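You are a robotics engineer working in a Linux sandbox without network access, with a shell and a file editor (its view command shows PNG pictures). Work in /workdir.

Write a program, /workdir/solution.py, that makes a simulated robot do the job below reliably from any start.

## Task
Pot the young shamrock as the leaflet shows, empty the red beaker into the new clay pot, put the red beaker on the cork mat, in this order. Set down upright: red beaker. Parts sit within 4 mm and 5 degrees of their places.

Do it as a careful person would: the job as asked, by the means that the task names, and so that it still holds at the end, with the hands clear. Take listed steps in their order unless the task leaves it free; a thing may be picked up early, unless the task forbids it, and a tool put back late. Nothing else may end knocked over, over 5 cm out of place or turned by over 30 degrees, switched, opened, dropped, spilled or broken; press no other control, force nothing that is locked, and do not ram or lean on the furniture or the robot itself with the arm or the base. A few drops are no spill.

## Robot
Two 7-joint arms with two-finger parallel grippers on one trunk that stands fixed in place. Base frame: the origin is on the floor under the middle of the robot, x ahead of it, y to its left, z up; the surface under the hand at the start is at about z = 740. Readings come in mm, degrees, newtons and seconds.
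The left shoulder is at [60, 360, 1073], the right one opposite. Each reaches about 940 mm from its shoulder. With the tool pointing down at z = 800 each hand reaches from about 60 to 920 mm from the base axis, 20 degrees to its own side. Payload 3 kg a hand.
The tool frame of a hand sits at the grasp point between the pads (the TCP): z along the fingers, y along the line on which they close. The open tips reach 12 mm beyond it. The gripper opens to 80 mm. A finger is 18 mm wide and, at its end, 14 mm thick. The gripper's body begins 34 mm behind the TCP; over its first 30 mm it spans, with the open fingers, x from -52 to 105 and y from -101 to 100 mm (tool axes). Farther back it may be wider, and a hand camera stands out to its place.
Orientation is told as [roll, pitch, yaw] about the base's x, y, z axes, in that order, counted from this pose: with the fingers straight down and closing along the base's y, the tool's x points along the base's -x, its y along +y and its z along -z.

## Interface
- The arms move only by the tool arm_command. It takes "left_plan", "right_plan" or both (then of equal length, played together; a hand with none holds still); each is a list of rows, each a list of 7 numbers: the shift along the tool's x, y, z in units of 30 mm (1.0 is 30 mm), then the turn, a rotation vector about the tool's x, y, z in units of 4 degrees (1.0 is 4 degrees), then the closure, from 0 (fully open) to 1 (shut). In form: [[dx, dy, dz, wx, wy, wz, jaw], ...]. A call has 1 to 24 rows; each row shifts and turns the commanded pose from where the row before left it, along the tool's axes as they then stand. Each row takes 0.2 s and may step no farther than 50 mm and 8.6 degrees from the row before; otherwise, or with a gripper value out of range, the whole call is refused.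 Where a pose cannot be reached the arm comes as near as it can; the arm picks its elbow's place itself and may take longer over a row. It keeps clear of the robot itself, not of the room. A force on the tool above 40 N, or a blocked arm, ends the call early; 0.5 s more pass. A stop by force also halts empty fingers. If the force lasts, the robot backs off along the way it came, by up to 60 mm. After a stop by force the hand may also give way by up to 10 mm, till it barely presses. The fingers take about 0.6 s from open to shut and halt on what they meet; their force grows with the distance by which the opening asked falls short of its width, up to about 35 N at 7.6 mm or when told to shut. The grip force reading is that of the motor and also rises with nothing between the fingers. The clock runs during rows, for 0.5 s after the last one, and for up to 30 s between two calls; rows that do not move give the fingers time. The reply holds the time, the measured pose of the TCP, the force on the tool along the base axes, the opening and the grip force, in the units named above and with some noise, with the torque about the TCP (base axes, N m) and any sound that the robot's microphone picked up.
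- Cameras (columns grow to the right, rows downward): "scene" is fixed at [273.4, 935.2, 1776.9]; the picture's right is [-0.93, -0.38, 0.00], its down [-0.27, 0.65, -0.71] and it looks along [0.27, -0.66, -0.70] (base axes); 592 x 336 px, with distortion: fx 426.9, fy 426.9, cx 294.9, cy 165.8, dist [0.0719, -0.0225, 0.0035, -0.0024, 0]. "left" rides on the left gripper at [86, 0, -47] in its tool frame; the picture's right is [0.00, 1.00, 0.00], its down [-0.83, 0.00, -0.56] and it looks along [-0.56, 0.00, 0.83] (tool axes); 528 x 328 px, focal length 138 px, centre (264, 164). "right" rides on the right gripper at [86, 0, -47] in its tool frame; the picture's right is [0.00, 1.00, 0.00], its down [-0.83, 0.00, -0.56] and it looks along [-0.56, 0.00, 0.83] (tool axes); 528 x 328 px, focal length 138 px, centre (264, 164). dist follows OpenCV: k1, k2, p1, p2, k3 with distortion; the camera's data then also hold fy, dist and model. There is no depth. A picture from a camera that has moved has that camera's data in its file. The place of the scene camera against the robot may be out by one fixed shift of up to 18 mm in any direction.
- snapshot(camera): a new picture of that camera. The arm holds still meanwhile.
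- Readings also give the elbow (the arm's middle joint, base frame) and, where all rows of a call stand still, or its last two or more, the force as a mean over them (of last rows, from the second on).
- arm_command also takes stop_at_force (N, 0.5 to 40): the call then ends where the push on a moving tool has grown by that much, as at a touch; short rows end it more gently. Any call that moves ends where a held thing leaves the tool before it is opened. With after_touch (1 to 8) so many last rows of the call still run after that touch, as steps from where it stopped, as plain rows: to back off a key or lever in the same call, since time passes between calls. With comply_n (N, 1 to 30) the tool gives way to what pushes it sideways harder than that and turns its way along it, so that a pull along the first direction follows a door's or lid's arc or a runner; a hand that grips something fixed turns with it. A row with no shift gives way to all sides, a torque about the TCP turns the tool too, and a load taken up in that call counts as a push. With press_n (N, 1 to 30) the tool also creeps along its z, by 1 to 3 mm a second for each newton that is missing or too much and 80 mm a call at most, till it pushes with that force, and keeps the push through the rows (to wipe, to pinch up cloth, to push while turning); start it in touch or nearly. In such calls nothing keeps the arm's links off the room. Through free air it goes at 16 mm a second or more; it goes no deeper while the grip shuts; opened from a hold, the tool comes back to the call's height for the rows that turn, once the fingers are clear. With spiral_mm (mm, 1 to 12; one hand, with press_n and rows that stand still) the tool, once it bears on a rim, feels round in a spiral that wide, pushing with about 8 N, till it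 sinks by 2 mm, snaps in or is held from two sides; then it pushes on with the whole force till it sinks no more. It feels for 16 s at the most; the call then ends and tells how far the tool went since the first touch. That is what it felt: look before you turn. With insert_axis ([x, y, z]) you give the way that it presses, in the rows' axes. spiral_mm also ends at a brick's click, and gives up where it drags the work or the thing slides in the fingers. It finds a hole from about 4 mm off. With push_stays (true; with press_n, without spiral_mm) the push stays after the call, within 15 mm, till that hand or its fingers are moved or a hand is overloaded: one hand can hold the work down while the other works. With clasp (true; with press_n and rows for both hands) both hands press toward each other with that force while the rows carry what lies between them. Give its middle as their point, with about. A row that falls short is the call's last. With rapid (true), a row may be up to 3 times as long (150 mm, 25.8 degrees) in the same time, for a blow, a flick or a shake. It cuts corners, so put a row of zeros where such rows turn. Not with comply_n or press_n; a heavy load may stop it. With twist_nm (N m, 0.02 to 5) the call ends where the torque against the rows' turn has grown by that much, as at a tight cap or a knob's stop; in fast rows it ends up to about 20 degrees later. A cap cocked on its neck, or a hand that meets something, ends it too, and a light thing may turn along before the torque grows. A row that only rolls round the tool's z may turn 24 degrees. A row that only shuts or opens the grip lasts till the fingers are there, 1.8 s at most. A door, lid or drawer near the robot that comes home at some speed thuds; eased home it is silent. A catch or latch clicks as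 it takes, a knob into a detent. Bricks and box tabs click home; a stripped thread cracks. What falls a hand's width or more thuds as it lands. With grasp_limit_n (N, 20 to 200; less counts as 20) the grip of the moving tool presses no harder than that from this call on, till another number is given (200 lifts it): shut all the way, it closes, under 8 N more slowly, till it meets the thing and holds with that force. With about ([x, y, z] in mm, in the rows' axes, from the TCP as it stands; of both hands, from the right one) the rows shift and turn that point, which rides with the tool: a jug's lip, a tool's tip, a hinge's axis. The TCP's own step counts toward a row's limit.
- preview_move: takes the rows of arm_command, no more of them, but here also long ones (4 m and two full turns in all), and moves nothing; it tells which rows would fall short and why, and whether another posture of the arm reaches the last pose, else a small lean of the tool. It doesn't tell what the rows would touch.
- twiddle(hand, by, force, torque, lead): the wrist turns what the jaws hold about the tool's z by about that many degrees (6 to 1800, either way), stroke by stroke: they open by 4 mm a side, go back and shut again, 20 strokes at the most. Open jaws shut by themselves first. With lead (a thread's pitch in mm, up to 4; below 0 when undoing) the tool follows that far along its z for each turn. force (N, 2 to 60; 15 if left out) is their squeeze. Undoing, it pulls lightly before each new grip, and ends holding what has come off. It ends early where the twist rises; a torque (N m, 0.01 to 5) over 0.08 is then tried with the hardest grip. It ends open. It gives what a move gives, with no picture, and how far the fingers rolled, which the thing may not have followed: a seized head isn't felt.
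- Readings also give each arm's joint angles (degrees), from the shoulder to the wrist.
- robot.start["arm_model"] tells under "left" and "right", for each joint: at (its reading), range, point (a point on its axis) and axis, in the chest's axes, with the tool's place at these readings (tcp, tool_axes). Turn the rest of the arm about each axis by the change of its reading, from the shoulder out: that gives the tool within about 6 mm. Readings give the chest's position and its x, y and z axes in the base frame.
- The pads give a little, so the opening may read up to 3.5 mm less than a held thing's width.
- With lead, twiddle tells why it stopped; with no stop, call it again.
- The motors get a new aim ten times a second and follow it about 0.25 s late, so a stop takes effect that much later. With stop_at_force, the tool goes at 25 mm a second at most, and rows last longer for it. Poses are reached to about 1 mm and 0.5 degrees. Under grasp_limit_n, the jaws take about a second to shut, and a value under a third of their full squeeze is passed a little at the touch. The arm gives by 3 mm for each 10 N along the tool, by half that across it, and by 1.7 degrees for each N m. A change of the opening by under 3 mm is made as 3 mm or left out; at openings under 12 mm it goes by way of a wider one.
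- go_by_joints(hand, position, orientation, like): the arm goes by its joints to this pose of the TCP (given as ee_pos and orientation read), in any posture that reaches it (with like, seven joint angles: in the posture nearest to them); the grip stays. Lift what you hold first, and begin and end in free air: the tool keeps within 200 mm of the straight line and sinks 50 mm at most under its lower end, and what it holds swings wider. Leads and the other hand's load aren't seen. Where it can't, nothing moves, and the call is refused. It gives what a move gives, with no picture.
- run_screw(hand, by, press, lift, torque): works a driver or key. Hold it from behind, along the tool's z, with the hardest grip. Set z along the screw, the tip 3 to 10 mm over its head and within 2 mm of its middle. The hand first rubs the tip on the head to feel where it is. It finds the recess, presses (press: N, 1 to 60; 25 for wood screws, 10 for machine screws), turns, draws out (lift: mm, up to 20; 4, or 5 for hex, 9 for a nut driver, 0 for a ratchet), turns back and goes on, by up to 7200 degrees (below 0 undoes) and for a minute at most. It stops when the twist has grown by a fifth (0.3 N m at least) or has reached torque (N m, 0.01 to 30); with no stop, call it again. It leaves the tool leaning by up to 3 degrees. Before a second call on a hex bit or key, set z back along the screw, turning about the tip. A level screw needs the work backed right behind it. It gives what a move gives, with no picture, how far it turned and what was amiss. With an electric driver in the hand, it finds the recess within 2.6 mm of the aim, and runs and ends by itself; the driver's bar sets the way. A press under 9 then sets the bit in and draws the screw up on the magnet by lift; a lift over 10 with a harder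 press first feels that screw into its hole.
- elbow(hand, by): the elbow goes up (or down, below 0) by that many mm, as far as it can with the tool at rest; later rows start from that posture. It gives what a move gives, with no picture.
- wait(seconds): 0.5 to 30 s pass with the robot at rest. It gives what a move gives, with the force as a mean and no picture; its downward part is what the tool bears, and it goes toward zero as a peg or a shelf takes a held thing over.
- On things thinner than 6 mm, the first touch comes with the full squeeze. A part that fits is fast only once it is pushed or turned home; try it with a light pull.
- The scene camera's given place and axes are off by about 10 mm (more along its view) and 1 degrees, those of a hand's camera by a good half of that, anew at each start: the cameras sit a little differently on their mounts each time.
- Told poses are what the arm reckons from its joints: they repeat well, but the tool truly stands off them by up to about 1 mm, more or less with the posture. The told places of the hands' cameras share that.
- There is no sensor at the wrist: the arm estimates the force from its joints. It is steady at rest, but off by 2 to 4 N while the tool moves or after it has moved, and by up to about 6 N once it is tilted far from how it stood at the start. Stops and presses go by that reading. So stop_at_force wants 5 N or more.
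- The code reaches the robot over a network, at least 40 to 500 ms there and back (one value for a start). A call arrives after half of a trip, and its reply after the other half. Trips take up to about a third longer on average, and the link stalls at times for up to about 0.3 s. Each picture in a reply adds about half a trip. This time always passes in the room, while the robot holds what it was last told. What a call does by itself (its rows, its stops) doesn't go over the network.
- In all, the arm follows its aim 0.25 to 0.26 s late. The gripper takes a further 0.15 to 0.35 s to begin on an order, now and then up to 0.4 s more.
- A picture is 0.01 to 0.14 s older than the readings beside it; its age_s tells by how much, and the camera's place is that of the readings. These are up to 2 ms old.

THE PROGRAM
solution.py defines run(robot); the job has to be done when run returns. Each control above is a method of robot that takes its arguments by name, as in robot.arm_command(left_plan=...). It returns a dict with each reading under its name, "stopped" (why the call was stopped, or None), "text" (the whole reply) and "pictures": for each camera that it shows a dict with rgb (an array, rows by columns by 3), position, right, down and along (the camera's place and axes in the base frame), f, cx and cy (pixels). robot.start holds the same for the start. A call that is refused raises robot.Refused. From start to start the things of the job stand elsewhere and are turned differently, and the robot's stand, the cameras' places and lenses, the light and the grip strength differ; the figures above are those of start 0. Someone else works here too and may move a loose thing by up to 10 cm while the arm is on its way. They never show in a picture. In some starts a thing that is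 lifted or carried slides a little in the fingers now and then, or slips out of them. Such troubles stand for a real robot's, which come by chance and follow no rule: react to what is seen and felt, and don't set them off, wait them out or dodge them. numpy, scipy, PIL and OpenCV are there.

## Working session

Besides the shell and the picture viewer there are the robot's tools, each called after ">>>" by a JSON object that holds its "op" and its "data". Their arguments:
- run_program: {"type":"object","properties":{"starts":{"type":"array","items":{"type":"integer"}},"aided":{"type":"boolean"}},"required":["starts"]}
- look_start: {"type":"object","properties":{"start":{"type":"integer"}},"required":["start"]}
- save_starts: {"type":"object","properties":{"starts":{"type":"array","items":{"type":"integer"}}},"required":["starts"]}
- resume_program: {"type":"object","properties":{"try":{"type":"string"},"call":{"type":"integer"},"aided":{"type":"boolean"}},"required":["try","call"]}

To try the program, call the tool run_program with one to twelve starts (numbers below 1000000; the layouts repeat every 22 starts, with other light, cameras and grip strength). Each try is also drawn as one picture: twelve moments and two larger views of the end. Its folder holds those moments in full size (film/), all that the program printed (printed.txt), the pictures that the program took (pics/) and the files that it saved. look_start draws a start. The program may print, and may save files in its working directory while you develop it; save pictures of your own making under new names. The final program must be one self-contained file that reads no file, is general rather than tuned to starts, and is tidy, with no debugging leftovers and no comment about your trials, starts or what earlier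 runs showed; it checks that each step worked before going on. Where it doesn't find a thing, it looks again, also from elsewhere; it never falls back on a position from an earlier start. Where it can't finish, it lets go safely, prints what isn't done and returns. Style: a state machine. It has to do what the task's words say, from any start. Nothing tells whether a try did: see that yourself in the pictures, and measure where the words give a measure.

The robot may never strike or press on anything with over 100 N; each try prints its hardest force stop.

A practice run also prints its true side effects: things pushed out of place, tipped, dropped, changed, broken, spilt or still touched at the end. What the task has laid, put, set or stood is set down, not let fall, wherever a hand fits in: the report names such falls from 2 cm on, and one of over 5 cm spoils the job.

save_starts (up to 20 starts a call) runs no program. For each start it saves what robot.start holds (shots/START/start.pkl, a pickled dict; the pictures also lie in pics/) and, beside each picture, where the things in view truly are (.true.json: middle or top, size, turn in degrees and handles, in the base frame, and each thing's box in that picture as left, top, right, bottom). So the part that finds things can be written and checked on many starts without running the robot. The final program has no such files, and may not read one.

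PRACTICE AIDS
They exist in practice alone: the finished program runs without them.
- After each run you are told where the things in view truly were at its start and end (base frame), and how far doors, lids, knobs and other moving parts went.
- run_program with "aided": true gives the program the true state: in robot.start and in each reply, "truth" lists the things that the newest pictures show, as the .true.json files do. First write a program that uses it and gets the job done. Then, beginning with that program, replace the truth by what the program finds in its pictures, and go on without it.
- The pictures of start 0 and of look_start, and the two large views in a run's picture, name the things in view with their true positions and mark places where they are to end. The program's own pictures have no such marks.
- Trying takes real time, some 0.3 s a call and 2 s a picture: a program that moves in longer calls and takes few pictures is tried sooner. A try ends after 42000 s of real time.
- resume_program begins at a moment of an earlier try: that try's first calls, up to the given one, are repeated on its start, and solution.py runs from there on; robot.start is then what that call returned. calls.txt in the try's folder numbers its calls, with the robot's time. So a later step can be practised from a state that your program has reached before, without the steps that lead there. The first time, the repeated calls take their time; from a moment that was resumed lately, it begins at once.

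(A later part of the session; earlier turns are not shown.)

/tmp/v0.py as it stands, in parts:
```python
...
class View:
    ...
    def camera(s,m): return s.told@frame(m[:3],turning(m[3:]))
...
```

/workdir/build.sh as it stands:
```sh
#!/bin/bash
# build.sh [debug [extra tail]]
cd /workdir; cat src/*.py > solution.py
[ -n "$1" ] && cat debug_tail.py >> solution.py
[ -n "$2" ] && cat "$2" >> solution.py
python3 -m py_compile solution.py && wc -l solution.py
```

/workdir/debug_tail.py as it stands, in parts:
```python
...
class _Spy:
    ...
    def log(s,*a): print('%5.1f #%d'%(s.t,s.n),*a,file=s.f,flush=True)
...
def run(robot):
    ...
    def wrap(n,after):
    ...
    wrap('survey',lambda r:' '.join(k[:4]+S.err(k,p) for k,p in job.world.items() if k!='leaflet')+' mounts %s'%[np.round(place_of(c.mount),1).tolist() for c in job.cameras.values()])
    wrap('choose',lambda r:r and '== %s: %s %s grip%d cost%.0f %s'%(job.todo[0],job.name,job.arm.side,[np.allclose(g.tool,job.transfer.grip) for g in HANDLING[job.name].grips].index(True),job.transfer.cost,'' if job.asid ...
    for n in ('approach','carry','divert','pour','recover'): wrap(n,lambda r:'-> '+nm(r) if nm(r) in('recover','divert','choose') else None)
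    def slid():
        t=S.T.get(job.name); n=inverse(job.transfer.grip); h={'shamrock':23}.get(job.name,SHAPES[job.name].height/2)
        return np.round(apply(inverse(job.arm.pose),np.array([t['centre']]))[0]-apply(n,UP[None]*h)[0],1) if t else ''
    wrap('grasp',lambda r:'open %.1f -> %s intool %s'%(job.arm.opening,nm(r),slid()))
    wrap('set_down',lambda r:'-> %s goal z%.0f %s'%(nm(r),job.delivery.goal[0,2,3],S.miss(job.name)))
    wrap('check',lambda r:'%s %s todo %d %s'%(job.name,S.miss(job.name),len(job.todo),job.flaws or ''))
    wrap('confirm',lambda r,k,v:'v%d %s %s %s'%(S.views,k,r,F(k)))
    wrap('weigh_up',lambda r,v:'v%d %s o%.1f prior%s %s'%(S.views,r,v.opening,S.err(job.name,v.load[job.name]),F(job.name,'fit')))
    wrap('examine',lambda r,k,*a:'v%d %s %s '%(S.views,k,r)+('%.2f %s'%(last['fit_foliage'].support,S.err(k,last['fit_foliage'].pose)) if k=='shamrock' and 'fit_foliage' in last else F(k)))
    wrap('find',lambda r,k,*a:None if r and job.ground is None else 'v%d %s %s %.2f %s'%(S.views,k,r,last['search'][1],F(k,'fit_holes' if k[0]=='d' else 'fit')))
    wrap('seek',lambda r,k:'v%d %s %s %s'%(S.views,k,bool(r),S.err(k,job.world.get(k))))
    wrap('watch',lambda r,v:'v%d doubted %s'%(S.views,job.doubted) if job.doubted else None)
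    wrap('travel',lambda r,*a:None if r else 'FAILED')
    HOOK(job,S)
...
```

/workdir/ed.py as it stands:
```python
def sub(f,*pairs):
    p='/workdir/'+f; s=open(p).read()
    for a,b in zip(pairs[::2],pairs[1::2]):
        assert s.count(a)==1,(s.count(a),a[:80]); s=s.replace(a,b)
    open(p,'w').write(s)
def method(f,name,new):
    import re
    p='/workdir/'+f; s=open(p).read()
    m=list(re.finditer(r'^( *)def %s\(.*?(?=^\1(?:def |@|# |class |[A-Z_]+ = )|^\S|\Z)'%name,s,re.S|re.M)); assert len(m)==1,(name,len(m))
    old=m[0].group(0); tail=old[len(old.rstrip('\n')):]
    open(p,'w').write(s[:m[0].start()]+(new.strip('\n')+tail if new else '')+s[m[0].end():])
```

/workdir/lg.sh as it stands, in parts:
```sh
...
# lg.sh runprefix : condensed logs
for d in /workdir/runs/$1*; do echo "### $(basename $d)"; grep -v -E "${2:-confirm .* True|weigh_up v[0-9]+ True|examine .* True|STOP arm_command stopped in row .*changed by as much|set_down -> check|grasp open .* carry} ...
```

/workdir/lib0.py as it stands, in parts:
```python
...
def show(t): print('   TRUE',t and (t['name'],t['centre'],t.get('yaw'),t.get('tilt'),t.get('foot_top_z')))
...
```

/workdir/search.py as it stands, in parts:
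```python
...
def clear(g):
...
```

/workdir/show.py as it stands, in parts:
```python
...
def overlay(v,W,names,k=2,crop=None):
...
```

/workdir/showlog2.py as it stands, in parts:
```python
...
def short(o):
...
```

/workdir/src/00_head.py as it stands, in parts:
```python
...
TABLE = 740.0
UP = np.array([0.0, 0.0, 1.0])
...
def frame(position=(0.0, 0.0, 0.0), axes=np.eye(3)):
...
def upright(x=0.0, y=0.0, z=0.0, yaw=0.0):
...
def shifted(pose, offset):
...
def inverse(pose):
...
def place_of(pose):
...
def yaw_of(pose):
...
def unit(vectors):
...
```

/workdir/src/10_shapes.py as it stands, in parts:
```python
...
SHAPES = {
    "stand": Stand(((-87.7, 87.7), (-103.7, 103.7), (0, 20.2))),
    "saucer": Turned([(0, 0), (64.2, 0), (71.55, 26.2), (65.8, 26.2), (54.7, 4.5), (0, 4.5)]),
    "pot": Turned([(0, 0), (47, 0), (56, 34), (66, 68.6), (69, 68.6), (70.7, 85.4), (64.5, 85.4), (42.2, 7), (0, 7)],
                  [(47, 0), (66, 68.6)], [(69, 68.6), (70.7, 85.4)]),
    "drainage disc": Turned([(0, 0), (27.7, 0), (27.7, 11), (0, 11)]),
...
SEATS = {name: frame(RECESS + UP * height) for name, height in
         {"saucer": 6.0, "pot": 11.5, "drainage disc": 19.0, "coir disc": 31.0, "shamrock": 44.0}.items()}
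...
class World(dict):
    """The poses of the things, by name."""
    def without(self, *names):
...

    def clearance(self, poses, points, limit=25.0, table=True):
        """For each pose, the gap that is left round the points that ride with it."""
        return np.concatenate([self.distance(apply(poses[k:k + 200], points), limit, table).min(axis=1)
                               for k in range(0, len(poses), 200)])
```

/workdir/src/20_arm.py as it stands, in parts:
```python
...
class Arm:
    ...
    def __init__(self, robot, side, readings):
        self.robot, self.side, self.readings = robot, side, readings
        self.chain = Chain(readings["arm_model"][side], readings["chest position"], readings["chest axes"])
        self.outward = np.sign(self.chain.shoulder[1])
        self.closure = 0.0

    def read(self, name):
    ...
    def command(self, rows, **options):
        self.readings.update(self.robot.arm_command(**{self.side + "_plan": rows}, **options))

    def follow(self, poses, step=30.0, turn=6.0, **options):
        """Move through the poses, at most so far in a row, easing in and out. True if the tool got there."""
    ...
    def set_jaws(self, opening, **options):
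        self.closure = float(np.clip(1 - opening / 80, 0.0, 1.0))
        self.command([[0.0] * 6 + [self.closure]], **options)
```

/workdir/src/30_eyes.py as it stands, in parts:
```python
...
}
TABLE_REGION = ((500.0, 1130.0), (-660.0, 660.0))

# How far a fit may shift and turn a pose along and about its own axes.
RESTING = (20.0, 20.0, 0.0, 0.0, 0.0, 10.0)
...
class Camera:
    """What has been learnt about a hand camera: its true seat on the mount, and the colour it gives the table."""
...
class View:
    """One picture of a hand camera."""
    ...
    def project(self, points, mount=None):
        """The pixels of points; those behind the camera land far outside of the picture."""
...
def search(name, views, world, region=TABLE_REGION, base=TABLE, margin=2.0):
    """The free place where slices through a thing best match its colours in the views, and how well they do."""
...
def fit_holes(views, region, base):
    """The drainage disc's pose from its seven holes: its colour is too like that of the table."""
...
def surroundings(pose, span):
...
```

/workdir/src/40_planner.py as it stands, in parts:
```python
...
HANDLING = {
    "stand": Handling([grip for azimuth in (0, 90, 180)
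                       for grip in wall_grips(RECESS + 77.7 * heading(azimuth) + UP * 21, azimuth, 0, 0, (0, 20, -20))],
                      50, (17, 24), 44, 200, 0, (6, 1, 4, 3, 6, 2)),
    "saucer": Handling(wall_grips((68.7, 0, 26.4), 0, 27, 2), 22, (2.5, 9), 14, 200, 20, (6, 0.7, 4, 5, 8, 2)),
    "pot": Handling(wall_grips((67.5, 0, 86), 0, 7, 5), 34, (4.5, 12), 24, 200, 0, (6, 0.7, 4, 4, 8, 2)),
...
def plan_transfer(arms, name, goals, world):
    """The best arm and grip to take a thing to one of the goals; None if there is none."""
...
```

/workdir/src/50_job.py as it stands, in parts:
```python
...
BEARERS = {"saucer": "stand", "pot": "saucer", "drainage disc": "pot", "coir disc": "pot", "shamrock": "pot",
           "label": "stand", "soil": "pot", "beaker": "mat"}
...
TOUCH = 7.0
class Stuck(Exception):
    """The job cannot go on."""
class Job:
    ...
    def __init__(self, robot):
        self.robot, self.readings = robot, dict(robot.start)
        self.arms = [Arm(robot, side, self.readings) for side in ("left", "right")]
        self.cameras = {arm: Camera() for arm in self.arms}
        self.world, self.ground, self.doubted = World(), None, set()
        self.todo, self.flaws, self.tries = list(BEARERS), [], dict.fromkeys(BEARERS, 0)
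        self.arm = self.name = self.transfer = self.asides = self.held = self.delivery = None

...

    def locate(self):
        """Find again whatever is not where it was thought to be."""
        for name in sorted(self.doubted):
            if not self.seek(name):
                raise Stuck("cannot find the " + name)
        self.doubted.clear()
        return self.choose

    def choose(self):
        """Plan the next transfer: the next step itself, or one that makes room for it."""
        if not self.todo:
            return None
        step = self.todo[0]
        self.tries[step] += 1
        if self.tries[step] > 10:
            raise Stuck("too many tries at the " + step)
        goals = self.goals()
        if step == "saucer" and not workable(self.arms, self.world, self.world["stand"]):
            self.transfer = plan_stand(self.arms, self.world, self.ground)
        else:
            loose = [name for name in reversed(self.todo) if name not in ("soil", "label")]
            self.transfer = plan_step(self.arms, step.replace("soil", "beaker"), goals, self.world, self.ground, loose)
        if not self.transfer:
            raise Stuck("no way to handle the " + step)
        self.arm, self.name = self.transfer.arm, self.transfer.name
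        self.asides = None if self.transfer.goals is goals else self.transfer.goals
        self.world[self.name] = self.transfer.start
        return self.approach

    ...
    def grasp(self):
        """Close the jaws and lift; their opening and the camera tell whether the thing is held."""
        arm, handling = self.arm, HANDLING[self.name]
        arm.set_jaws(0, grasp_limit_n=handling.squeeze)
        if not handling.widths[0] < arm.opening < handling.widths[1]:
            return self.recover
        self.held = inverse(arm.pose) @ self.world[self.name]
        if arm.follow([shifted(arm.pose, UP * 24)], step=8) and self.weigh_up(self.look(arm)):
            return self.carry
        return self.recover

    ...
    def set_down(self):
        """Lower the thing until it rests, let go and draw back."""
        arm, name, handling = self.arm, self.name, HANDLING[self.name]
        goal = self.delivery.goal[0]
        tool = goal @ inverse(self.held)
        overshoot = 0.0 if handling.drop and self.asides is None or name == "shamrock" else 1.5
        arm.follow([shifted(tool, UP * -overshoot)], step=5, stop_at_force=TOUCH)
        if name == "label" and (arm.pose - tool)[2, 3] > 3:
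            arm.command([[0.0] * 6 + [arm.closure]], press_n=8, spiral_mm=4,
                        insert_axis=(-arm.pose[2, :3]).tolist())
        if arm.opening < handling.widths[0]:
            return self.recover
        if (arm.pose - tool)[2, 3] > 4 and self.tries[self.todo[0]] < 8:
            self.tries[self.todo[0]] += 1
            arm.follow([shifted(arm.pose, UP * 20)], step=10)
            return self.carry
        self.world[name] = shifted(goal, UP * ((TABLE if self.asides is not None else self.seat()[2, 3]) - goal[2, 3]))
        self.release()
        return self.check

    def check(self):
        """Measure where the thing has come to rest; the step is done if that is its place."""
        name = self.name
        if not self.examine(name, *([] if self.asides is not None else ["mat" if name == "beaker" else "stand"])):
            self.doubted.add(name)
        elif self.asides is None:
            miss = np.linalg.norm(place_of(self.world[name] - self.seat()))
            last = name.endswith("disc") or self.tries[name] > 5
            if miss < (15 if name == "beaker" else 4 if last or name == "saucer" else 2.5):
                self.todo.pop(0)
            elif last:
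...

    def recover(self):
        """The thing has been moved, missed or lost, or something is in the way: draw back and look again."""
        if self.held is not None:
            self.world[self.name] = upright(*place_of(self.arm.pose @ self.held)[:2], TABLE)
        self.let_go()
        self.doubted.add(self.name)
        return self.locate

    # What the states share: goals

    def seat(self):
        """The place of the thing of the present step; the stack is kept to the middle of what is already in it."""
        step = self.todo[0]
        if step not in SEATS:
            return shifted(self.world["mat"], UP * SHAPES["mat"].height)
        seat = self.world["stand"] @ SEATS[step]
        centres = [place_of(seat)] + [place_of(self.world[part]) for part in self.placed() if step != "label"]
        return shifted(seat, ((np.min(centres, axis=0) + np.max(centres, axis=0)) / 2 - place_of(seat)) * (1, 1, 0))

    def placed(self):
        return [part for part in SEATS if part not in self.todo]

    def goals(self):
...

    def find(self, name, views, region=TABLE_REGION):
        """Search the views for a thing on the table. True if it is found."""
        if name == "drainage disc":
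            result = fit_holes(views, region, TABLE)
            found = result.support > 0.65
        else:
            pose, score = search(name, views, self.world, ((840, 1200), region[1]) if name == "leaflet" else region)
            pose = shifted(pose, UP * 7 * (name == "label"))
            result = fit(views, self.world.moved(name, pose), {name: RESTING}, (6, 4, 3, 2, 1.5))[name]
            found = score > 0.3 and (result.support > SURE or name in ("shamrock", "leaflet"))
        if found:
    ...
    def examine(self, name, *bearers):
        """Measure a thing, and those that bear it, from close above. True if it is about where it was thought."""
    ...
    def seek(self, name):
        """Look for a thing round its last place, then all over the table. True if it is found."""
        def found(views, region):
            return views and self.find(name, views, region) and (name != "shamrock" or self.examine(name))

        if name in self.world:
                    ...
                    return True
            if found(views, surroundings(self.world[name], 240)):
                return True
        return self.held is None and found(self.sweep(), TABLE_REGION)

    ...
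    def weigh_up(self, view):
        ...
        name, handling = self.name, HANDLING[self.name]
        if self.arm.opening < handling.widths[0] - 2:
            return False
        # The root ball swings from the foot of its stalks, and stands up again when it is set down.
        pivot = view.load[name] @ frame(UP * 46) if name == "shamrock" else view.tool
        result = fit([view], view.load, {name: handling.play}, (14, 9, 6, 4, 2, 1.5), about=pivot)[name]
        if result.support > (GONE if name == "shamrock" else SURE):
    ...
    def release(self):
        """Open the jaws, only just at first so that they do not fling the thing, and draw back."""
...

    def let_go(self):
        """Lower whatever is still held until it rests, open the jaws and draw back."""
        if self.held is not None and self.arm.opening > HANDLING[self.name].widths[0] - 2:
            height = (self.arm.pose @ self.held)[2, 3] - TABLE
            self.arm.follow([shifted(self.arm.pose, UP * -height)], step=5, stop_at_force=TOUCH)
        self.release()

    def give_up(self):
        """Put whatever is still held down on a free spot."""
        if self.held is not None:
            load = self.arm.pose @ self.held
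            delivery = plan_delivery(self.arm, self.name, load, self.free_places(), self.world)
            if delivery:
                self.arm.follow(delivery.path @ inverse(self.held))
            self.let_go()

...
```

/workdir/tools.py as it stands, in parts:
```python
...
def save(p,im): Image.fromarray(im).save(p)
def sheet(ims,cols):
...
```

View /workdir/runs/042_start4/film.png

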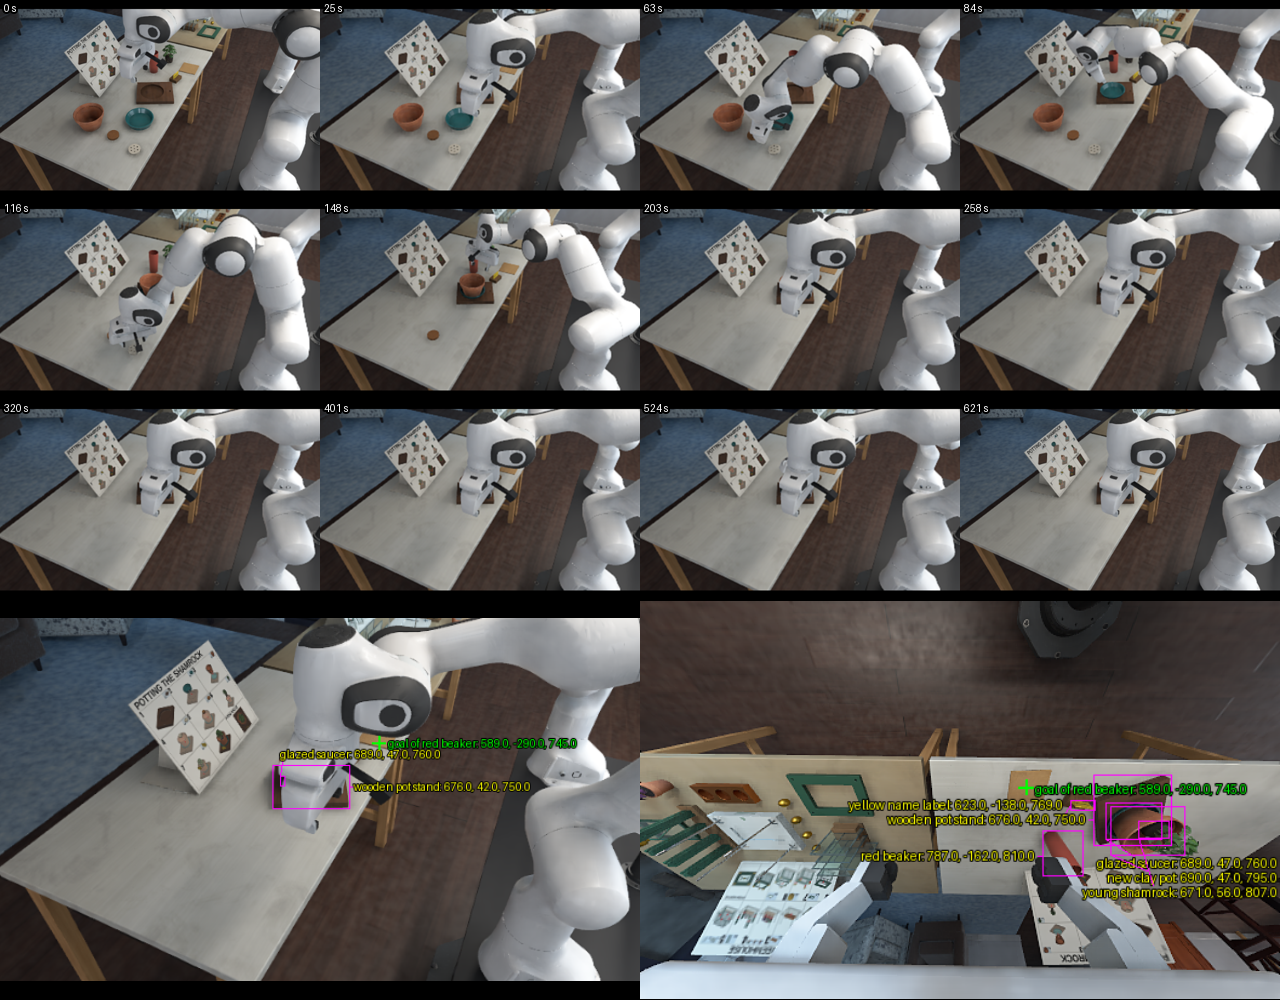

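```bash
cd /workdir && python3 - <<'EOF'
from ed import *
J='src/50_job.py'
sub('src/20_arm.py','''    def clearance(self, poses, points, limit=25.0, table=True):''','''    def settled(self, name, pose):
        """Where a thing comes to stand if it sinks straight down from a pose."""
        sunk = np.array([upright(*place_of(pose)[:2], z, yaw_of(pose)) for z in np.arange(pose[2, 3], TABLE, -0.5)]
                        + [upright(*place_of(pose)[:2], TABLE, yaw_of(pose))])
        foot = SHAPES[name].skin[SHAPES[name].skin[:, 2] < 1]
        blocked = self.without(name).clearance(sunk, foot * 0.8, table=False) < 0
        return sunk[np.append(blocked, True)[1:].argmax()]

    def clearance(self, poses, points, limit=25.0, table=True):''') if False else None
sub('src/10_shapes.py','''                               for k in range(0, len(poses), 200)])
''','''                               for k in range(0, len(poses), 200)])

    def settled(self, name, pose):
        """Where a thing comes to stand if it sinks straight down from a pose."""
        heights = np.append(np.arange(pose[2, 3] + 3, TABLE, -0.5), TABLE)
        sunk = np.array([upright(*place_of(pose)[:2], z, yaw_of(pose)) for z in heights])
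        foot = SHAPES[name].skin[SHAPES[name].skin[:, 2] < 1] / 2
        blocked = self.without(name).clearance(sunk, foot, table=False) < 0
        return sunk[np.append(blocked[1:], True).argmax()]
''')
sub('src/20_arm.py','''        self.closure = 0.0
''','''        self.closure, self.slipped = 0.0, False
''','''self.robot.arm_command(**{self.side + "_plan": rows}, **options))
''','''self.robot.arm_command(**{self.side + "_plan": rows}, **options))
        self.slipped |= "left the tool" in str(self.readings["stopped"])
''','''        self.closure = float(np.clip(1 - opening / 80, 0.0, 1.0))
        self.command([[0.0] * 6 + [self.closure]], **options)
''','''        self.closure = float(np.clip(1 - opening / 80, 0.0, 1.0))
        self.command([[0.0] * 6 + [self.closure]], **options)
        self.slipped = False
''')
method(J,'locate','''
    def locate(self):
        """Find again whatever is not where it was thought to be; what bears other things comes first."""
        for name in sorted(self.doubted, key=list(SHAPES).index):
            if not self.seek(name):
                raise Stuck("cannot find the " + name)
        self.doubted.clear()
        return self.judge

    def judge(self):
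        """A step is done when its thing has been seen in its place; one that is nearly there is tried again."""
        step = self.todo[0]
        if step != "soil":
            miss = np.linalg.norm(place_of(self.world[step] - self.seat()))
            final = miss < 20 and (step.endswith("disc") or self.tries[step] > 5)
            if miss < (15 if step == "beaker" else 4 if final or step == "saucer" else 2.5):
                self.todo.pop(0)
            elif final:
                self.flaws.append("%s: %.0f mm off its place" % (self.todo.pop(0), miss))
        return self.choose if self.todo else None
''')
sub(J,'''        if not self.todo:
            return None
        step = self.todo[0]
        self.tries[step] += 1
''','''        step = self.todo[0]
        self.tries[step] += 1
''')
method(J,'check','''
    def check(self):
        """Measure where the thing has come to rest."""
        bearers = [] if self.asides is not None else ["mat" if self.name == "beaker" else "stand"]
        if not self.examine(self.name, *bearers):
            self.doubted.add(self.name)
        return self.locate
''')
method(J,'recover','''
    def recover(self):
        """A move was cut short. With the thing still in hand, find another way; else draw back and look again."""
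        if self.holding():
            self.stumbles += 1
            if self.stumbles < 5:
                return self.carry if self.stumbles < 3 else self.divert
        self.let_go()
        self.doubted.add(self.name)
        return self.locate
''')
method(J,'seat','''
    def seat(self):
        """The place of the thing of the present step; the stack is kept to the middle of what bears it."""
        step = self.todo[0]
        if step not in SEATS:
            return shifted(self.world["mat"], UP * SHAPES["mat"].height)
        seat = self.world["stand"] @ SEATS[step]
        below = [] if step == "label" else self.placed()[step != "pot":]
        centres = [place_of(seat)] + [place_of(self.world[part]) for part in below]
        return shifted(seat, ((np.min(centres, axis=0) + np.max(centres, axis=0)) / 2 - place_of(seat)) * (1, 1, 0))
''')
method(J,'let_go','''
    def let_go(self):
        """Lower whatever is still held until it rests, open the jaws and draw back."""
        if self.held is not None:
            load = self.arm.pose @ self.held
            self.world[self.name] = self.world.settled(self.name, load)
            if self.holding():
                self.arm.follow([shifted(self.arm.pose, UP * (self.world[self.name] - load)[2, 3])], step=5,
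                                stop_at_force=TOUCH)
        self.release()

    def holding(self):
        return (self.held is not None and not self.arm.slipped
                and self.arm.opening > HANDLING[self.name].widths[0] - 2)
''')
sub(J,'''        if self.arm.opening < handling.widths[0] - 2:
            return False
        # The root ball swings from the foot of its stalks, and stands up again when it is set down.
        pivot = view.load[name] @ frame(UP * 46) if name == "shamrock" else view.tool
''','''        if not self.holding():
            return False
        # The shamrock hangs loosely, and stands up on its foot again when it is let go.
        pivot = view.load[name] if name == "shamrock" else view.tool
''','''        if arm.opening < handling.widths[0]:
            return self.recover
        if (arm.pose''','''        if not self.holding():
            return self.recover
        if (arm.pose''','''        self.held = inverse(arm.pose) @ self.world[self.name]
''','''        self.held, self.stumbles = inverse(arm.pose) @ self.world[self.name], 0
''','''        self.todo, self.flaws, self.tries = list(BEARERS), [], dict.fromkeys(BEARERS, 0)
''','''        self.todo, self.flaws, self.tries, self.stumbles = list(BEARERS), [], dict.fromkeys(BEARERS, 0), 0
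''','''        if self.held is not None:
            load = self.arm.pose @ self.held
            delivery''','''        if self.holding():
            load = self.arm.pose @ self.held
            delivery''','''    def find(self, name, views, region=TABLE_REGION):
        """Search the views for a thing on the table. True if it is found."""
        if name == "drainage disc":
            result = fit_holes(views, region, TABLE)''','''    def find(self, name, views, region=TABLE_REGION, base=TABLE):
        """Search the views for a thing that stands at some height. True if it is found."""
        if name == "drainage disc":
            result = fit_holes(views, region, base)''','''            pose, score = search(name, views, self.world, ((840, 1200), region[1]) if name == "leaflet" else region)
            pose = shifted(pose, UP * 7 * (name == "label"))
''','''            pose, score = search(name, views, self.world, LEAFLET_REGION if name == "leaflet" else region, base)
            pose = shifted(pose, UP * 7 * (name == "label" and base == TABLE))
''','''        def found(views, region):
            return views and self.find(name, views, region) and (name != "shamrock" or self.examine(name))
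''','''        def found(views, region, base=TABLE):
            return views and self.find(name, views, region, base) and (name != "shamrock" or self.examine(name))
''','''            if found(views, surroundings(self.world[name], 240)):
                return True
''','''            last = self.world[name]
            if (last[2, 3] > TABLE + 3 and found(views, surroundings(last, 140), last[2, 3])
                    or found(views, surroundings(last, 240))):
                return True
''')
sub('src/30_eyes.py','''TABLE_REGION = ((500.0, 1130.0), (-660.0, 660.0))
''','''TABLE_REGION = ((500.0, 1130.0), (-660.0, 660.0))
LEAFLET_REGION = ((840.0, 1200.0), (-660.0, 660.0))
''')
sub('debug_tail.py',"""    wrap('check',lambda r:'%s %s todo %d %s'%(job.name,S.miss(job.name),len(job.todo),job.flaws or ''))""","""    wrap('judge',lambda r:job.name and '%s %s todo %d %s'%(job.name,S.miss(job.name),len(job.todo),job.flaws or ''))""")
EOF
grep -n "check\|#11[0-9] \|#12[0-9] " runs/041_start3/log.txt | cut -c1-100 | sed -n '1,14p'; grep -n "check" runs/038_start7/log.txt | cut -c1-100;  grep -n "examine" runs/038_start7/log.txt runs/041_start3/log.txt | cut -c1-100
```

```text
13: 87.7 #47 set_down -> check goal z760 TRUEMISS (-1.7,2.0) z746 tilt0 
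16: 90.8 #49 check saucer TRUEMISS (-1.7,2.0) z746 tilt0 todo 7  
25:116.7 #66 set_down -> check goal z752 TRUEMISS (-0.7,1.0) z752 tilt0 
28:120.0 #68 check pot TRUEMISS (-0.7,1.0) z752 tilt0 todo 6  
45:159.2 #92 set_down -> check goal z787 TRUEMISS (0.3,1.0) z759 tilt0 
49:170.6 #97 check drainage disc TRUEMISS (0.3,1.0) z759 tilt0 todo 5  
56:195.0 #111 weigh_up v39 True o53.7 priore(-0.1,-0.2,-0.1) s0.99/106 e(-0.6,-0.1,0.1) 
57:195.0 #111 confirm v39 pot True s0.88/170 e(-0.3,-0.8,-0.8) 
58:205.2 #116 set_down -> check goal z787 TRUEMISS (-0.7,0.0) z771 tilt0 
59:216.8 #121 confirm v40 stand True s1.00/105 e(0.3,0.1,0.1 y0) 
60:216.8 #121 examine v40 coir disc True s1.00/91 e(0.5,0.3,0.0) 
61:216.8 #121 check coir disc TRUEMISS (-0.7,0.0) z771 tilt0 todo 4  
62:216.8 #121 choose == shamrock: shamrock right grip2 cost6  (0s cpu)
63:227.2 #125 confirm v41 shamrock True s0.78/60 e(-0.9,0.8,0.0 y1) 
17:105.2 #54 set_down -> check goal z758 TRUEMISS (-0.5,-1.9) z746 tilt0 
20:116.6 #59 check saucer TRUEMISS (-0.5,-1.9) z746 tilt0 todo 7  
31:144.8 #77 set_down -> check goal z752 TRUEMISS (-0.6,-2.9) z752 tilt0 
34:147.8 #79 check pot TRUEMISS (-0.6,-2.9) z752 tilt0 todo 6  
45:195.4 #101 set_down -> check goal z789 TRUEMISS (-1.6,-2.8) z759 tilt0 
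48:206.3 #106 check drainage disc TRUEMISS (-1.6,-2.8) z759 tilt0 todo 5  
58:246.9 #126 set_down -> check goal z793 TRUEMISS (4.4,-2.4) z771 tilt0 
61:256.8 #131 check coir disc TRUEMISS (4.4,-2.4) z771 tilt0 todo 4 ['coir disc: 4 mm off its place'
70:299.6 #153 set_down -> check goal z784 TRUEMISS (3.5,-2.3) z784 tilt0 
73:304.6 #155 check shamrock TRUEMISS (3.5,-2.3) z784 tilt0 todo 3 ['coir disc: 4 mm off its place']
82:340.4 #176 set_down -> check goal z747 TRUEMISS (-0.1,0.0) z747 tilt0 
85:342.2 #178 check label TRUEMISS (-0.1,0.0) z747 tilt0 todo 2 ['coir disc: 4 mm off its place'] 
runs/038_start7/log.txt:1: 53.2 #26 examine v11 shamrock True 0.93 e(0.8,-1.1,0.0 y1) 
runs/038_start7/log.txt:19:116.6 #59 examine v20 saucer True s1.00/200 e(0.4,-1.0,0.2) 
runs/038_start7/log.txt:33:147.8 #79 examine v27 pot True s0.79/157 e(-0.8,-0.6,-0.5) 
runs/038_start7/log.txt:47:206.3 #106 examine v34 drainage disc True s1.00/95 e(0.7,-1.1,0.0) 
runs/038_start7/log.txt:60:256.8 #131 examine v40 coir disc True s0.92/80 e(0.2,-0.3,0.5) 
runs/038_start7/log.txt:72:304.6 #155 examine v46 shamrock True 0.86 e(-1.3,-0.5,0.0 y-2) 
runs/038_start7/log.txt:84:342.2 #178 examine v52 label True s0.98/54 e(-1.4,-0.1,0.0 y0) 
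runs/041_start3/log.txt:1: 54.0 #26 examine v11 shamrock True 0.96 e(-0.9,0.8,0.0 y1) 
runs/041_start3/log.txt:15: 90.8 #49 examine v18 saucer True s1.00/214 e(0.5,-0.4,-0.9) 
runs/041_start3/log.txt:27:120.0 #68 examine v24 pot True s0.88/213 e(0.1,-0.3,-0.8) 
runs/041_start3/log.txt:48:170.6 #97 examine v34 drainage disc True s0.87/3600 e(0.6,0.5,-0.5) 
runs/041_start3/log.txt:60:216.8 #121 examine v40 coir disc True s1.00/91 e(0.5,0.3,0.0) 
runs/041_start3/log.txt:72:258.4 #144 examine v46 shamrock True 0.87 e(-1.3,0.4,0.0 y0) 
runs/041_start3/log.txt:84:290.1 #165 examine v52 label True s0.87/54 e(-2.4,0.3,-0.3 y-1) 
```

```bash
cd /workdir && python3 mkresume.py 041_start3 40 shamrock > /tmp/r3.py; cat > /tmp/x_plant0.py <<'EOF'
SAVE=False
def HOOK(job,S):
    rel=job.release; cnt=[0]; cen=lambda:np.array(S.T['shamrock']['centre'],float); rec=[]; out=[]; wu=job.weigh_up; allg=list(HANDLING['shamrock'].grips)
    def weigh_up(v):
        rec.append(dict(rgb=v.rgb.astype(np.uint8),told=v.told,f=v.focal,c=v.centre,tool=v.tool,opening=v.opening,load=v.load['shamrock'],mount=v.camera.mount,white=v.camera.white,cen=cen(),tilt=S.T['shamrock']['tilt'])); return wu(v)
    job.weigh_up=weigh_up
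    def release():
        if not job.holding(): rec.clear(); return rel()
        arm=job.arm; g=place_of(job.delivery.goal[0]); a=cen(); t=S.T['shamrock']['tilt']; o=arm.opening; P=arm.pose
        rel(); b=cen(); ax=np.column_stack([unit(P[:3,0]*(1,1,0)),P[:3,1],UP]); k=[np.allclose(x.tool,job.transfer.grip) for x in allg].index(True)
        S.log('REL g%d o%.1f'%(k,o),'before',np.round((a-g-UP*23)@ax,1),'t',t,'after',np.round((b-g-UP*23)@ax,1))
        out.append(dict(views=list(rec),k=k,tool=P,before=a,after=b,goal=g)); rec.clear(); _pk.dump(out,open('rel.pkl','wb'))
    job.release=release
    def judge():
        cnt[0]+=1; job.tries['shamrock']=0
        HANDLING['shamrock'].grips[:]=[allg[i] for i in PICK[cnt[0]%len(PICK)]]
        if not plan_transfer(job.arms,'shamrock',job.goals(),job.world): HANDLING['shamrock'].grips[:]=allg
        return job.choose if cnt[0]<COUNT else None
    job.judge=judge
COUNT=20; PICK=[(0,),(2,),(1,),(3,),(4,)]
EOF
cat /tmp/r3.py /tmp/x_plant0.py > /tmp/x_plant.py; ./build.sh debug /tmp/x_plant.py
```

```text
1598 solution.py
```

>>> {"op": "resume_program", "data": {"try": "041_start3", "call": 120, "aided": true}}

```text
start 3: the program ran to its end; ended at 929 s after 473 calls; force stops 0; side effects: none; picture: runs/043_start3/film.png
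truly, at the start (base frame, mm): wooden pot stand middle [741.0, 20.0, 750.0], turned -89.0 degrees; yellow name label middle [632.0, -127.0, 769.0], turned -100.0 degrees; glazed saucer middle [639.0, 271.0, 753.0], turned -81.0 degrees; new clay pot middle [852.0, 247.0, 783.0], turned -76.0 degrees; drainage disc middle [782.0, 441.0, 746.0], turned -102.0 degrees; coir disc middle [615.0, 434.0, 747.0], turned 7.0 degrees; young shamrock middle [670.0, -422.0, 763.0], turned 180.0 degrees; red beaker middle [753.0, -165.0, 810.0], turned 157.0 degrees; cork mat top [625.0, -265.0, 745.0], turned -118.0 degrees; fifth young leaf tuft middle [655.0, -400.0, 834.0], turned to 0.0 degrees (shut -45.0, open 60.0); fourth young leaf tuft middle [686.0, -401.0, 836.0], turned to 0.0 degrees (shut -45.0, open 60.0); first young leaf tuft middle [642.0, -430.0, 830.0], turned to 0.0 degrees (shut -45.0, open 60.0); third young leaf tuft middle [695.0, -429.0, 838.0], turned to 0.0 degrees (shut -45.0, open 60.0); second young leaf tuft middle [670.0, -450.0, 834.0], turned to 0.0 degrees (shut -45.0, open 60.0)
truly, at the end (base frame, mm): wooden pot stand middle [741.0, 20.0, 750.0], turned -89.0 degrees; yellow name label middle [632.0, -127.0, 769.0], turned -100.0 degrees; glazed saucer middle [759.0, 22.0, 759.0], turned -125.0 degrees; new clay pot middle [758.0, 20.0, 795.0], turned -89.0 degrees; young shamrock middle [759.0, 16.0, 807.0], turned 48.0 degrees; red beaker middle [753.0, -165.0, 810.0], turned 157.0 degrees; cork mat top [625.0, -265.0, 745.0], turned -118.0 degrees
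truly, parts that move: fifth young leaf tuft turns from -45 (shut) to 60 (open) degrees: 0 at the start, -32.8 to 0 on the way, -0.7 at the end; fourth young leaf tuft turns from -45 (shut) to 60 (open) degrees: 0 at the start, -12.7 to 0 on the way, -0.4 at the end; first young leaf tuft turns from -45 (shut) to 60 (open) degrees: 0 at the start, -5.2 to 0.3 on the way, -0.1 at the end; third young leaf tuft turns from -45 (shut) to 60 (open) degrees: 0 at the start, -30.8 to 1.7 on the way, -0.6 at the end; second young leaf tuft turns from -45 (shut) to 60 (open) degrees: 0 at the start, -21.8 to 0 on the way, -0.2 at the end
shamrock: not done
label: not done
soil: not done
beaker: not done
```

```bash
cd /workdir && grep -v -E "confirm.*True|set_down|examine.*True|grasp open.*carry|weigh_up.*True|choose|judge" runs/043_start3/log.txt | sed 's/^ *[0-9.]* //' | cut -c1-130
```

```text
#0 survey sauce(-0.7,-0.8,0.1) pote(-0.3,-0.8,-0.8) beake(-0.1,-0.2,-0.1) stane(-0.2,-0.3,0.1 y0) mate(-0.6,0.1,-0.5 y0) shame(-0.
#21 REL g2 o33.7 before [-0. -1.  1.] t 4 after [ 1.2 -1.8  0. ]
#43 REL g2 o34.7 before [ 0.1 -0.2  0. ] t 0 after [ 0.3 -1.2  0. ]
#67 REL g1 o34.7 before [-2.4 -2.3  1. ] t 3 after [-1.5 -1.9  0. ]
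#82 confirm v24 shamrock False s0.48/60 e(-0.8,-0.7,0.0 y1) 
#82 approach -> recover 
#88 find v26 shamrock True 0.49 s0.18/112 e(-10.7,-4.7,0.0 y-95) 
#90 watch v27 doubted {'shamrock'} 
#90 seek v27 shamrock True e(-1.3,0.2,0.0 y1) 
#114 REL g0 o36.7 before [8.  5.3 0. ] t 1 after [7.4 4.  0. ]
#143 REL g0 o34.7 before [5.9 3.6 1. ] t 2 after [6.2 2.7 0. ]
#168 REL g2 o34.0 before [-0.5 -1.   0. ] t 1 after [ 0.4 -0.8  0. ]
#194 REL g1 o37.1 before [12.4  5.   0. ] t 0 after [12.4  5.   0. ]
#209 confirm v62 shamrock False s0.50/60 e(-0.0,-0.3,0.0 y0) 
#209 approach -> recover 
#215 find v64 shamrock True 0.50 s0.13/111 e(-14.2,-10.0,0.0 y-102) 
#217 watch v65 doubted {'shamrock'} 
#217 seek v65 shamrock True e(-0.6,0.1,0.0 y0) 
#239 REL g0 o37.4 before [5.7 3.4 0. ] t 0 after [5.2 2.1 0. ]
#261    MOVED shamrock [760.0, 25.0, 807.0] [-2. -2.  0.] yaw 0.0 tilt 0 arm_command tcp [-6.  9. 82.] -> [-6.  8. 82.]
#264 REL g0 o37.1 before [3.7 3.7 0. ] t 0 after [2.9 0.2 0. ]
#289 REL g2 o34.7 before [ 0.  -0.2  0. ] t 1 after [ 0.  -0.2  0. ]
#315 REL g1 o36.7 before [14.3  5.8  0. ] t 0 after [13.7  4.5  0. ]
#330 confirm v97 shamrock False s0.51/60 e(-0.3,-0.2,0.0 y0) 
#330 approach -> recover 
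#336 find v99 shamrock True 0.50 s0.09/112 e(-0.8,-0.5,0.0 y-103) 
#338 watch v100 doubted {'shamrock'} 
#338 seek v100 shamrock True e(-1.0,-0.4,0.0 y0) 
#360 REL g0 o37.1 before [5.5 3.3 0. ] t 1 after [4.9 2.  0. ]
#387 REL g0 o37.1 before [10.3  4.6  0. ] t 0 after [10.   2.6  0. ]
#409 REL g2 o34.7 before [-1.2  0.4  0. ] t 1 after [-1.2  0.4  0. ]
#431 REL g2 o34.0 before [-1.5 -0.2  1. ] t 2 after [-1.2 -1.2  0. ]
#441 confirm v131 shamrock False s0.52/60 e(-1.8,-0.6,0.0 y0) 
#441 approach -> recover 
#447 find v133 shamrock True 0.51 s0.16/106 e(-1.4,1.5,0.0 y-31) 
#449 watch v134 doubted {'shamrock'} 
#449 seek v134 shamrock True e(-2.1,-0.4,0.0 y0) 
#469 REL g4 o36.0 before [ 5.1 -2.5  0. ] t 1 after [ 4.1 -1.5  0. ]
#473 END todo ['shamrock', 'label', 'soil', 'beaker'] [] sauc (-1.7,2.0) z746 tilt0 pot (0.3,1.0) z752 tilt0 drai (0.3,1.0) z759 t
```

```bash
cd /workdir && grep -E "weigh_up|REL|grasp open|choose" runs/043_start3/log.txt | sed 's/^ *[0-9.]* //' | cut -c1-130 | sed -n '1,48p'; cat > /tmp/h1.py <<'EOF'
exec(open('/workdir/show.py').read().split("if __name__")[0])
n='shamrock'
def mk(d):
    cam=Camera(); cam.mount,cam.white=d['mount'],d['white']; T=d['told']
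    v=View(dict(rgb=d['rgb'],right=T[:3,0],down=T[:3,1],along=T[:3,2],f=d['f'],cx=d['c'][0]+.5,cy=d['c'][1]+.5),cam,d['tool'],d['opening'],World({n:d['load']})); v.cen,v.tilt=d['cen'],d['tilt']; return v
def rels(*runs):
    out=[]
    for r in runs:
        for o in pickle.load(open(glob.glob('/workdir/runs/%s*/rel.pkl'%r)[0],'rb')): o['V']=[mk(d) for d in o['views']]; o['run']=r; out.append(o)
    return out
if __name__=='__main__':
    R=rels('043'); ims=[]
    for o in R[:8]:
        v=o['V'][0]; P=frame(v.cen-UP*23); k=4; im=overlay(v,World({n:P}),[n],k); c=v.project(v.cen[None])[0]; c=((np.array([528,328])-c)*k).astype(int)
        im=np.pad(im,((200,200),(200,200),(0,0))); ims.append(im[c[1]:c[1]+400,c[0]:c[0]+400])
    save('/workdir/tmp/a.png',sheet(ims,4))
EOF
python3 /tmp/h1.py
```

```text
#0 choose == shamrock: shamrock right grip2 cost6  (0s cpu)
#12 weigh_up v4 True o34.0 priore(-0.2,4.8,-1.5 y1 t0/3) s0.76/127 e(-0.3,0.2,-1.4 y1 t2/3) 
#12 grasp open 34.0 -> carry intool [0.7 4.2 1.7] 
#15 weigh_up v5 True o33.7 priore(-1.1,-0.3,-0.7 y2 t0/4) s0.68/127 e(-0.3,0.5,-0.5 y2 t2/4) 
#21 REL g2 o33.7 before [-0. -1.  1.] t 4 after [ 1.2 -1.8  0. ]
#23 choose == shamrock: shamrock right grip0 cost4  (0s cpu)
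#33 weigh_up v10 True o34.7 priore(0.3,1.2,-0.2 y0) s0.19/123 e(-4.3,4.8,-0.2 y-0 t3/0) 
#33 grasp open 34.7 -> carry intool [1.8 0.7 1.3] 
#35 weigh_up v11 True o34.7 priore(0.2,1.4,-0.1 y-0) s0.51/129 e(-1.4,0.4,-0.1 y-0 t2/0) 
#37 weigh_up v12 True o34.7 priore(-1.3,0.8,-0.0 y-0) s0.50/128 e(-0.4,0.1,-0.0 y-0 t1/0) 
#43 REL g2 o34.7 before [ 0.1 -0.2  0. ] t 0 after [ 0.3 -1.2  0. ]
#45 choose == shamrock: shamrock left grip0 cost3  (0s cpu)
#59 weigh_up v18 True o34.7 priore(1.7,2.5,0.1 y6 t0/3) s0.27/121 e(2.8,-7.6,0.2 y6 t4/3) 
#59 grasp open 34.7 -> carry intool [ 0.1 -4.5  1.9] 
#61 weigh_up v19 True o34.7 priore(1.0,2.3,-0.0 y6 t0/3) s0.25/121 e(0.2,-8.2,0.1 y6 t4/3) 
#67 REL g1 o34.7 before [-2.4 -2.3  1. ] t 3 after [-1.5 -1.9  0. ]
#72 choose == shamrock: shamrock right grip0 cost5  (0s cpu)
#90 choose == shamrock: shamrock left grip0 cost2  (0s cpu)
#104 weigh_up v32 True o36.7 priore(0.7,-1.8,0.4 y4) s0.35/122 e(-0.2,-3.7,0.4 y4 t1/0) 
#104 grasp open 36.7 -> carry intool [ 2.3 -0.2 -0.2] 
#106 weigh_up v33 True o36.7 priore(-1.0,-3.4,0.3 y4 t0/1) s0.40/120 e(-0.3,-6.2,0.4 y4 t2/1) 
#108 weigh_up v34 True o36.7 priore(-1.3,-6.3,0.2 y4 t0/1) s0.36/119 e(-0.4,-8.7,0.2 y4 t3/1) 
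#114 REL g0 o36.7 before [8.  5.3 0. ] t 1 after [7.4 4.  0. ]
#119 choose == shamrock: shamrock left grip0 cost2  (0s cpu)
#131 weigh_up v40 True o34.7 priore(-0.5,-0.4,-0.8 y1 t0/2) s0.29/117 e(-0.3,-8.8,-0.7 y1 t4/2) 
#131 grasp open 34.7 -> carry intool [-0.3  0.1 -0.4] 
#133 weigh_up v41 True o34.7 priore(-0.5,-0.0,-0.5 y2 t0/2) s0.34/119 e(-0.5,-5.5,-0.5 y2 t3/2) 
#135 weigh_up v42 True o34.7 priore(-0.8,-5.0,-0.2 y2 t0/2) s0.33/118 e(0.8,-8.7,-0.2 y2 t3/2) 
#137 weigh_up v43 True o34.7 priore(-0.7,-8.5,-0.8 y1 t0/2) s0.41/119 e(-0.0,-6.9,-0.9 y1 t4/2) 
#143 REL g0 o34.7 before [5.9 3.6 1. ] t 2 after [6.2 2.7 0. ]
#148 choose == shamrock: shamrock right grip0 cost4  (0s cpu)
#160 weigh_up v48 True o34.3 priore(0.1,0.2,0.6 y-0 t0/1) s0.59/128 e(-1.5,0.7,0.6 y-0 t2/1) 
#160 grasp open 34.3 -> carry intool [0.5 1.1 2.5] 
#162 weigh_up v49 True o34.3 priore(-2.3,0.5,0.5 y0 t0/1) s0.46/128 e(-0.9,-0.1,0.5 y0 t1/1) 
#168 REL g2 o34.0 before [-0.5 -1.   0. ] t 1 after [ 0.4 -0.8  0. ]
#170 choose == shamrock: shamrock left grip0 cost3  (0s cpu)
#184 weigh_up v55 True o37.1 priore(0.6,-2.4,0.7 y3 t0/1) s0.35/124 e(2.3,-10.6,0.7 y3 t4/1) 
#184 grasp open 37.1 -> carry intool [ 2.5  1.3 -0.4] 
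#186 weigh_up v56 True o37.1 priore(-1.0,-9.2,0.4 y3) s0.34/122 e(0.7,-13.5,0.5 y3 t4/0) 
#188 weigh_up v57 True o37.1 priore(-0.3,-11.9,0.1 y3) s0.35/122 e(0.8,-13.4,0.1 y3 t3/0) 
#194 REL g1 o37.1 before [12.4  5.   0. ] t 0 after [12.4  5.   0. ]
#199 choose == shamrock: shamrock right grip0 cost5  (0s cpu)
#217 choose == shamrock: shamrock left grip0 cost2  (0s cpu)
#231 weigh_up v70 True o37.4 priore(-0.5,-2.2,0.4 y3 t0/1) s0.35/121 e(-0.1,-5.3,0.4 y3 t2/1) 
#231 grasp open 37.4 -> carry intool [2.9 0.3 0.1] 
#233 weigh_up v71 True o37.4 priore(-1.3,-5.0,0.6 y3 t0/1) s0.36/120 e(-0.4,-6.6,0.6 y3 t3/1) 
#239 REL g0 o37.4 before [5.7 3.4 0. ] t 0 after [5.2 2.1 0. ]
#244 choose == shamrock: shamrock left grip0 cost2  (0s cpu)
```

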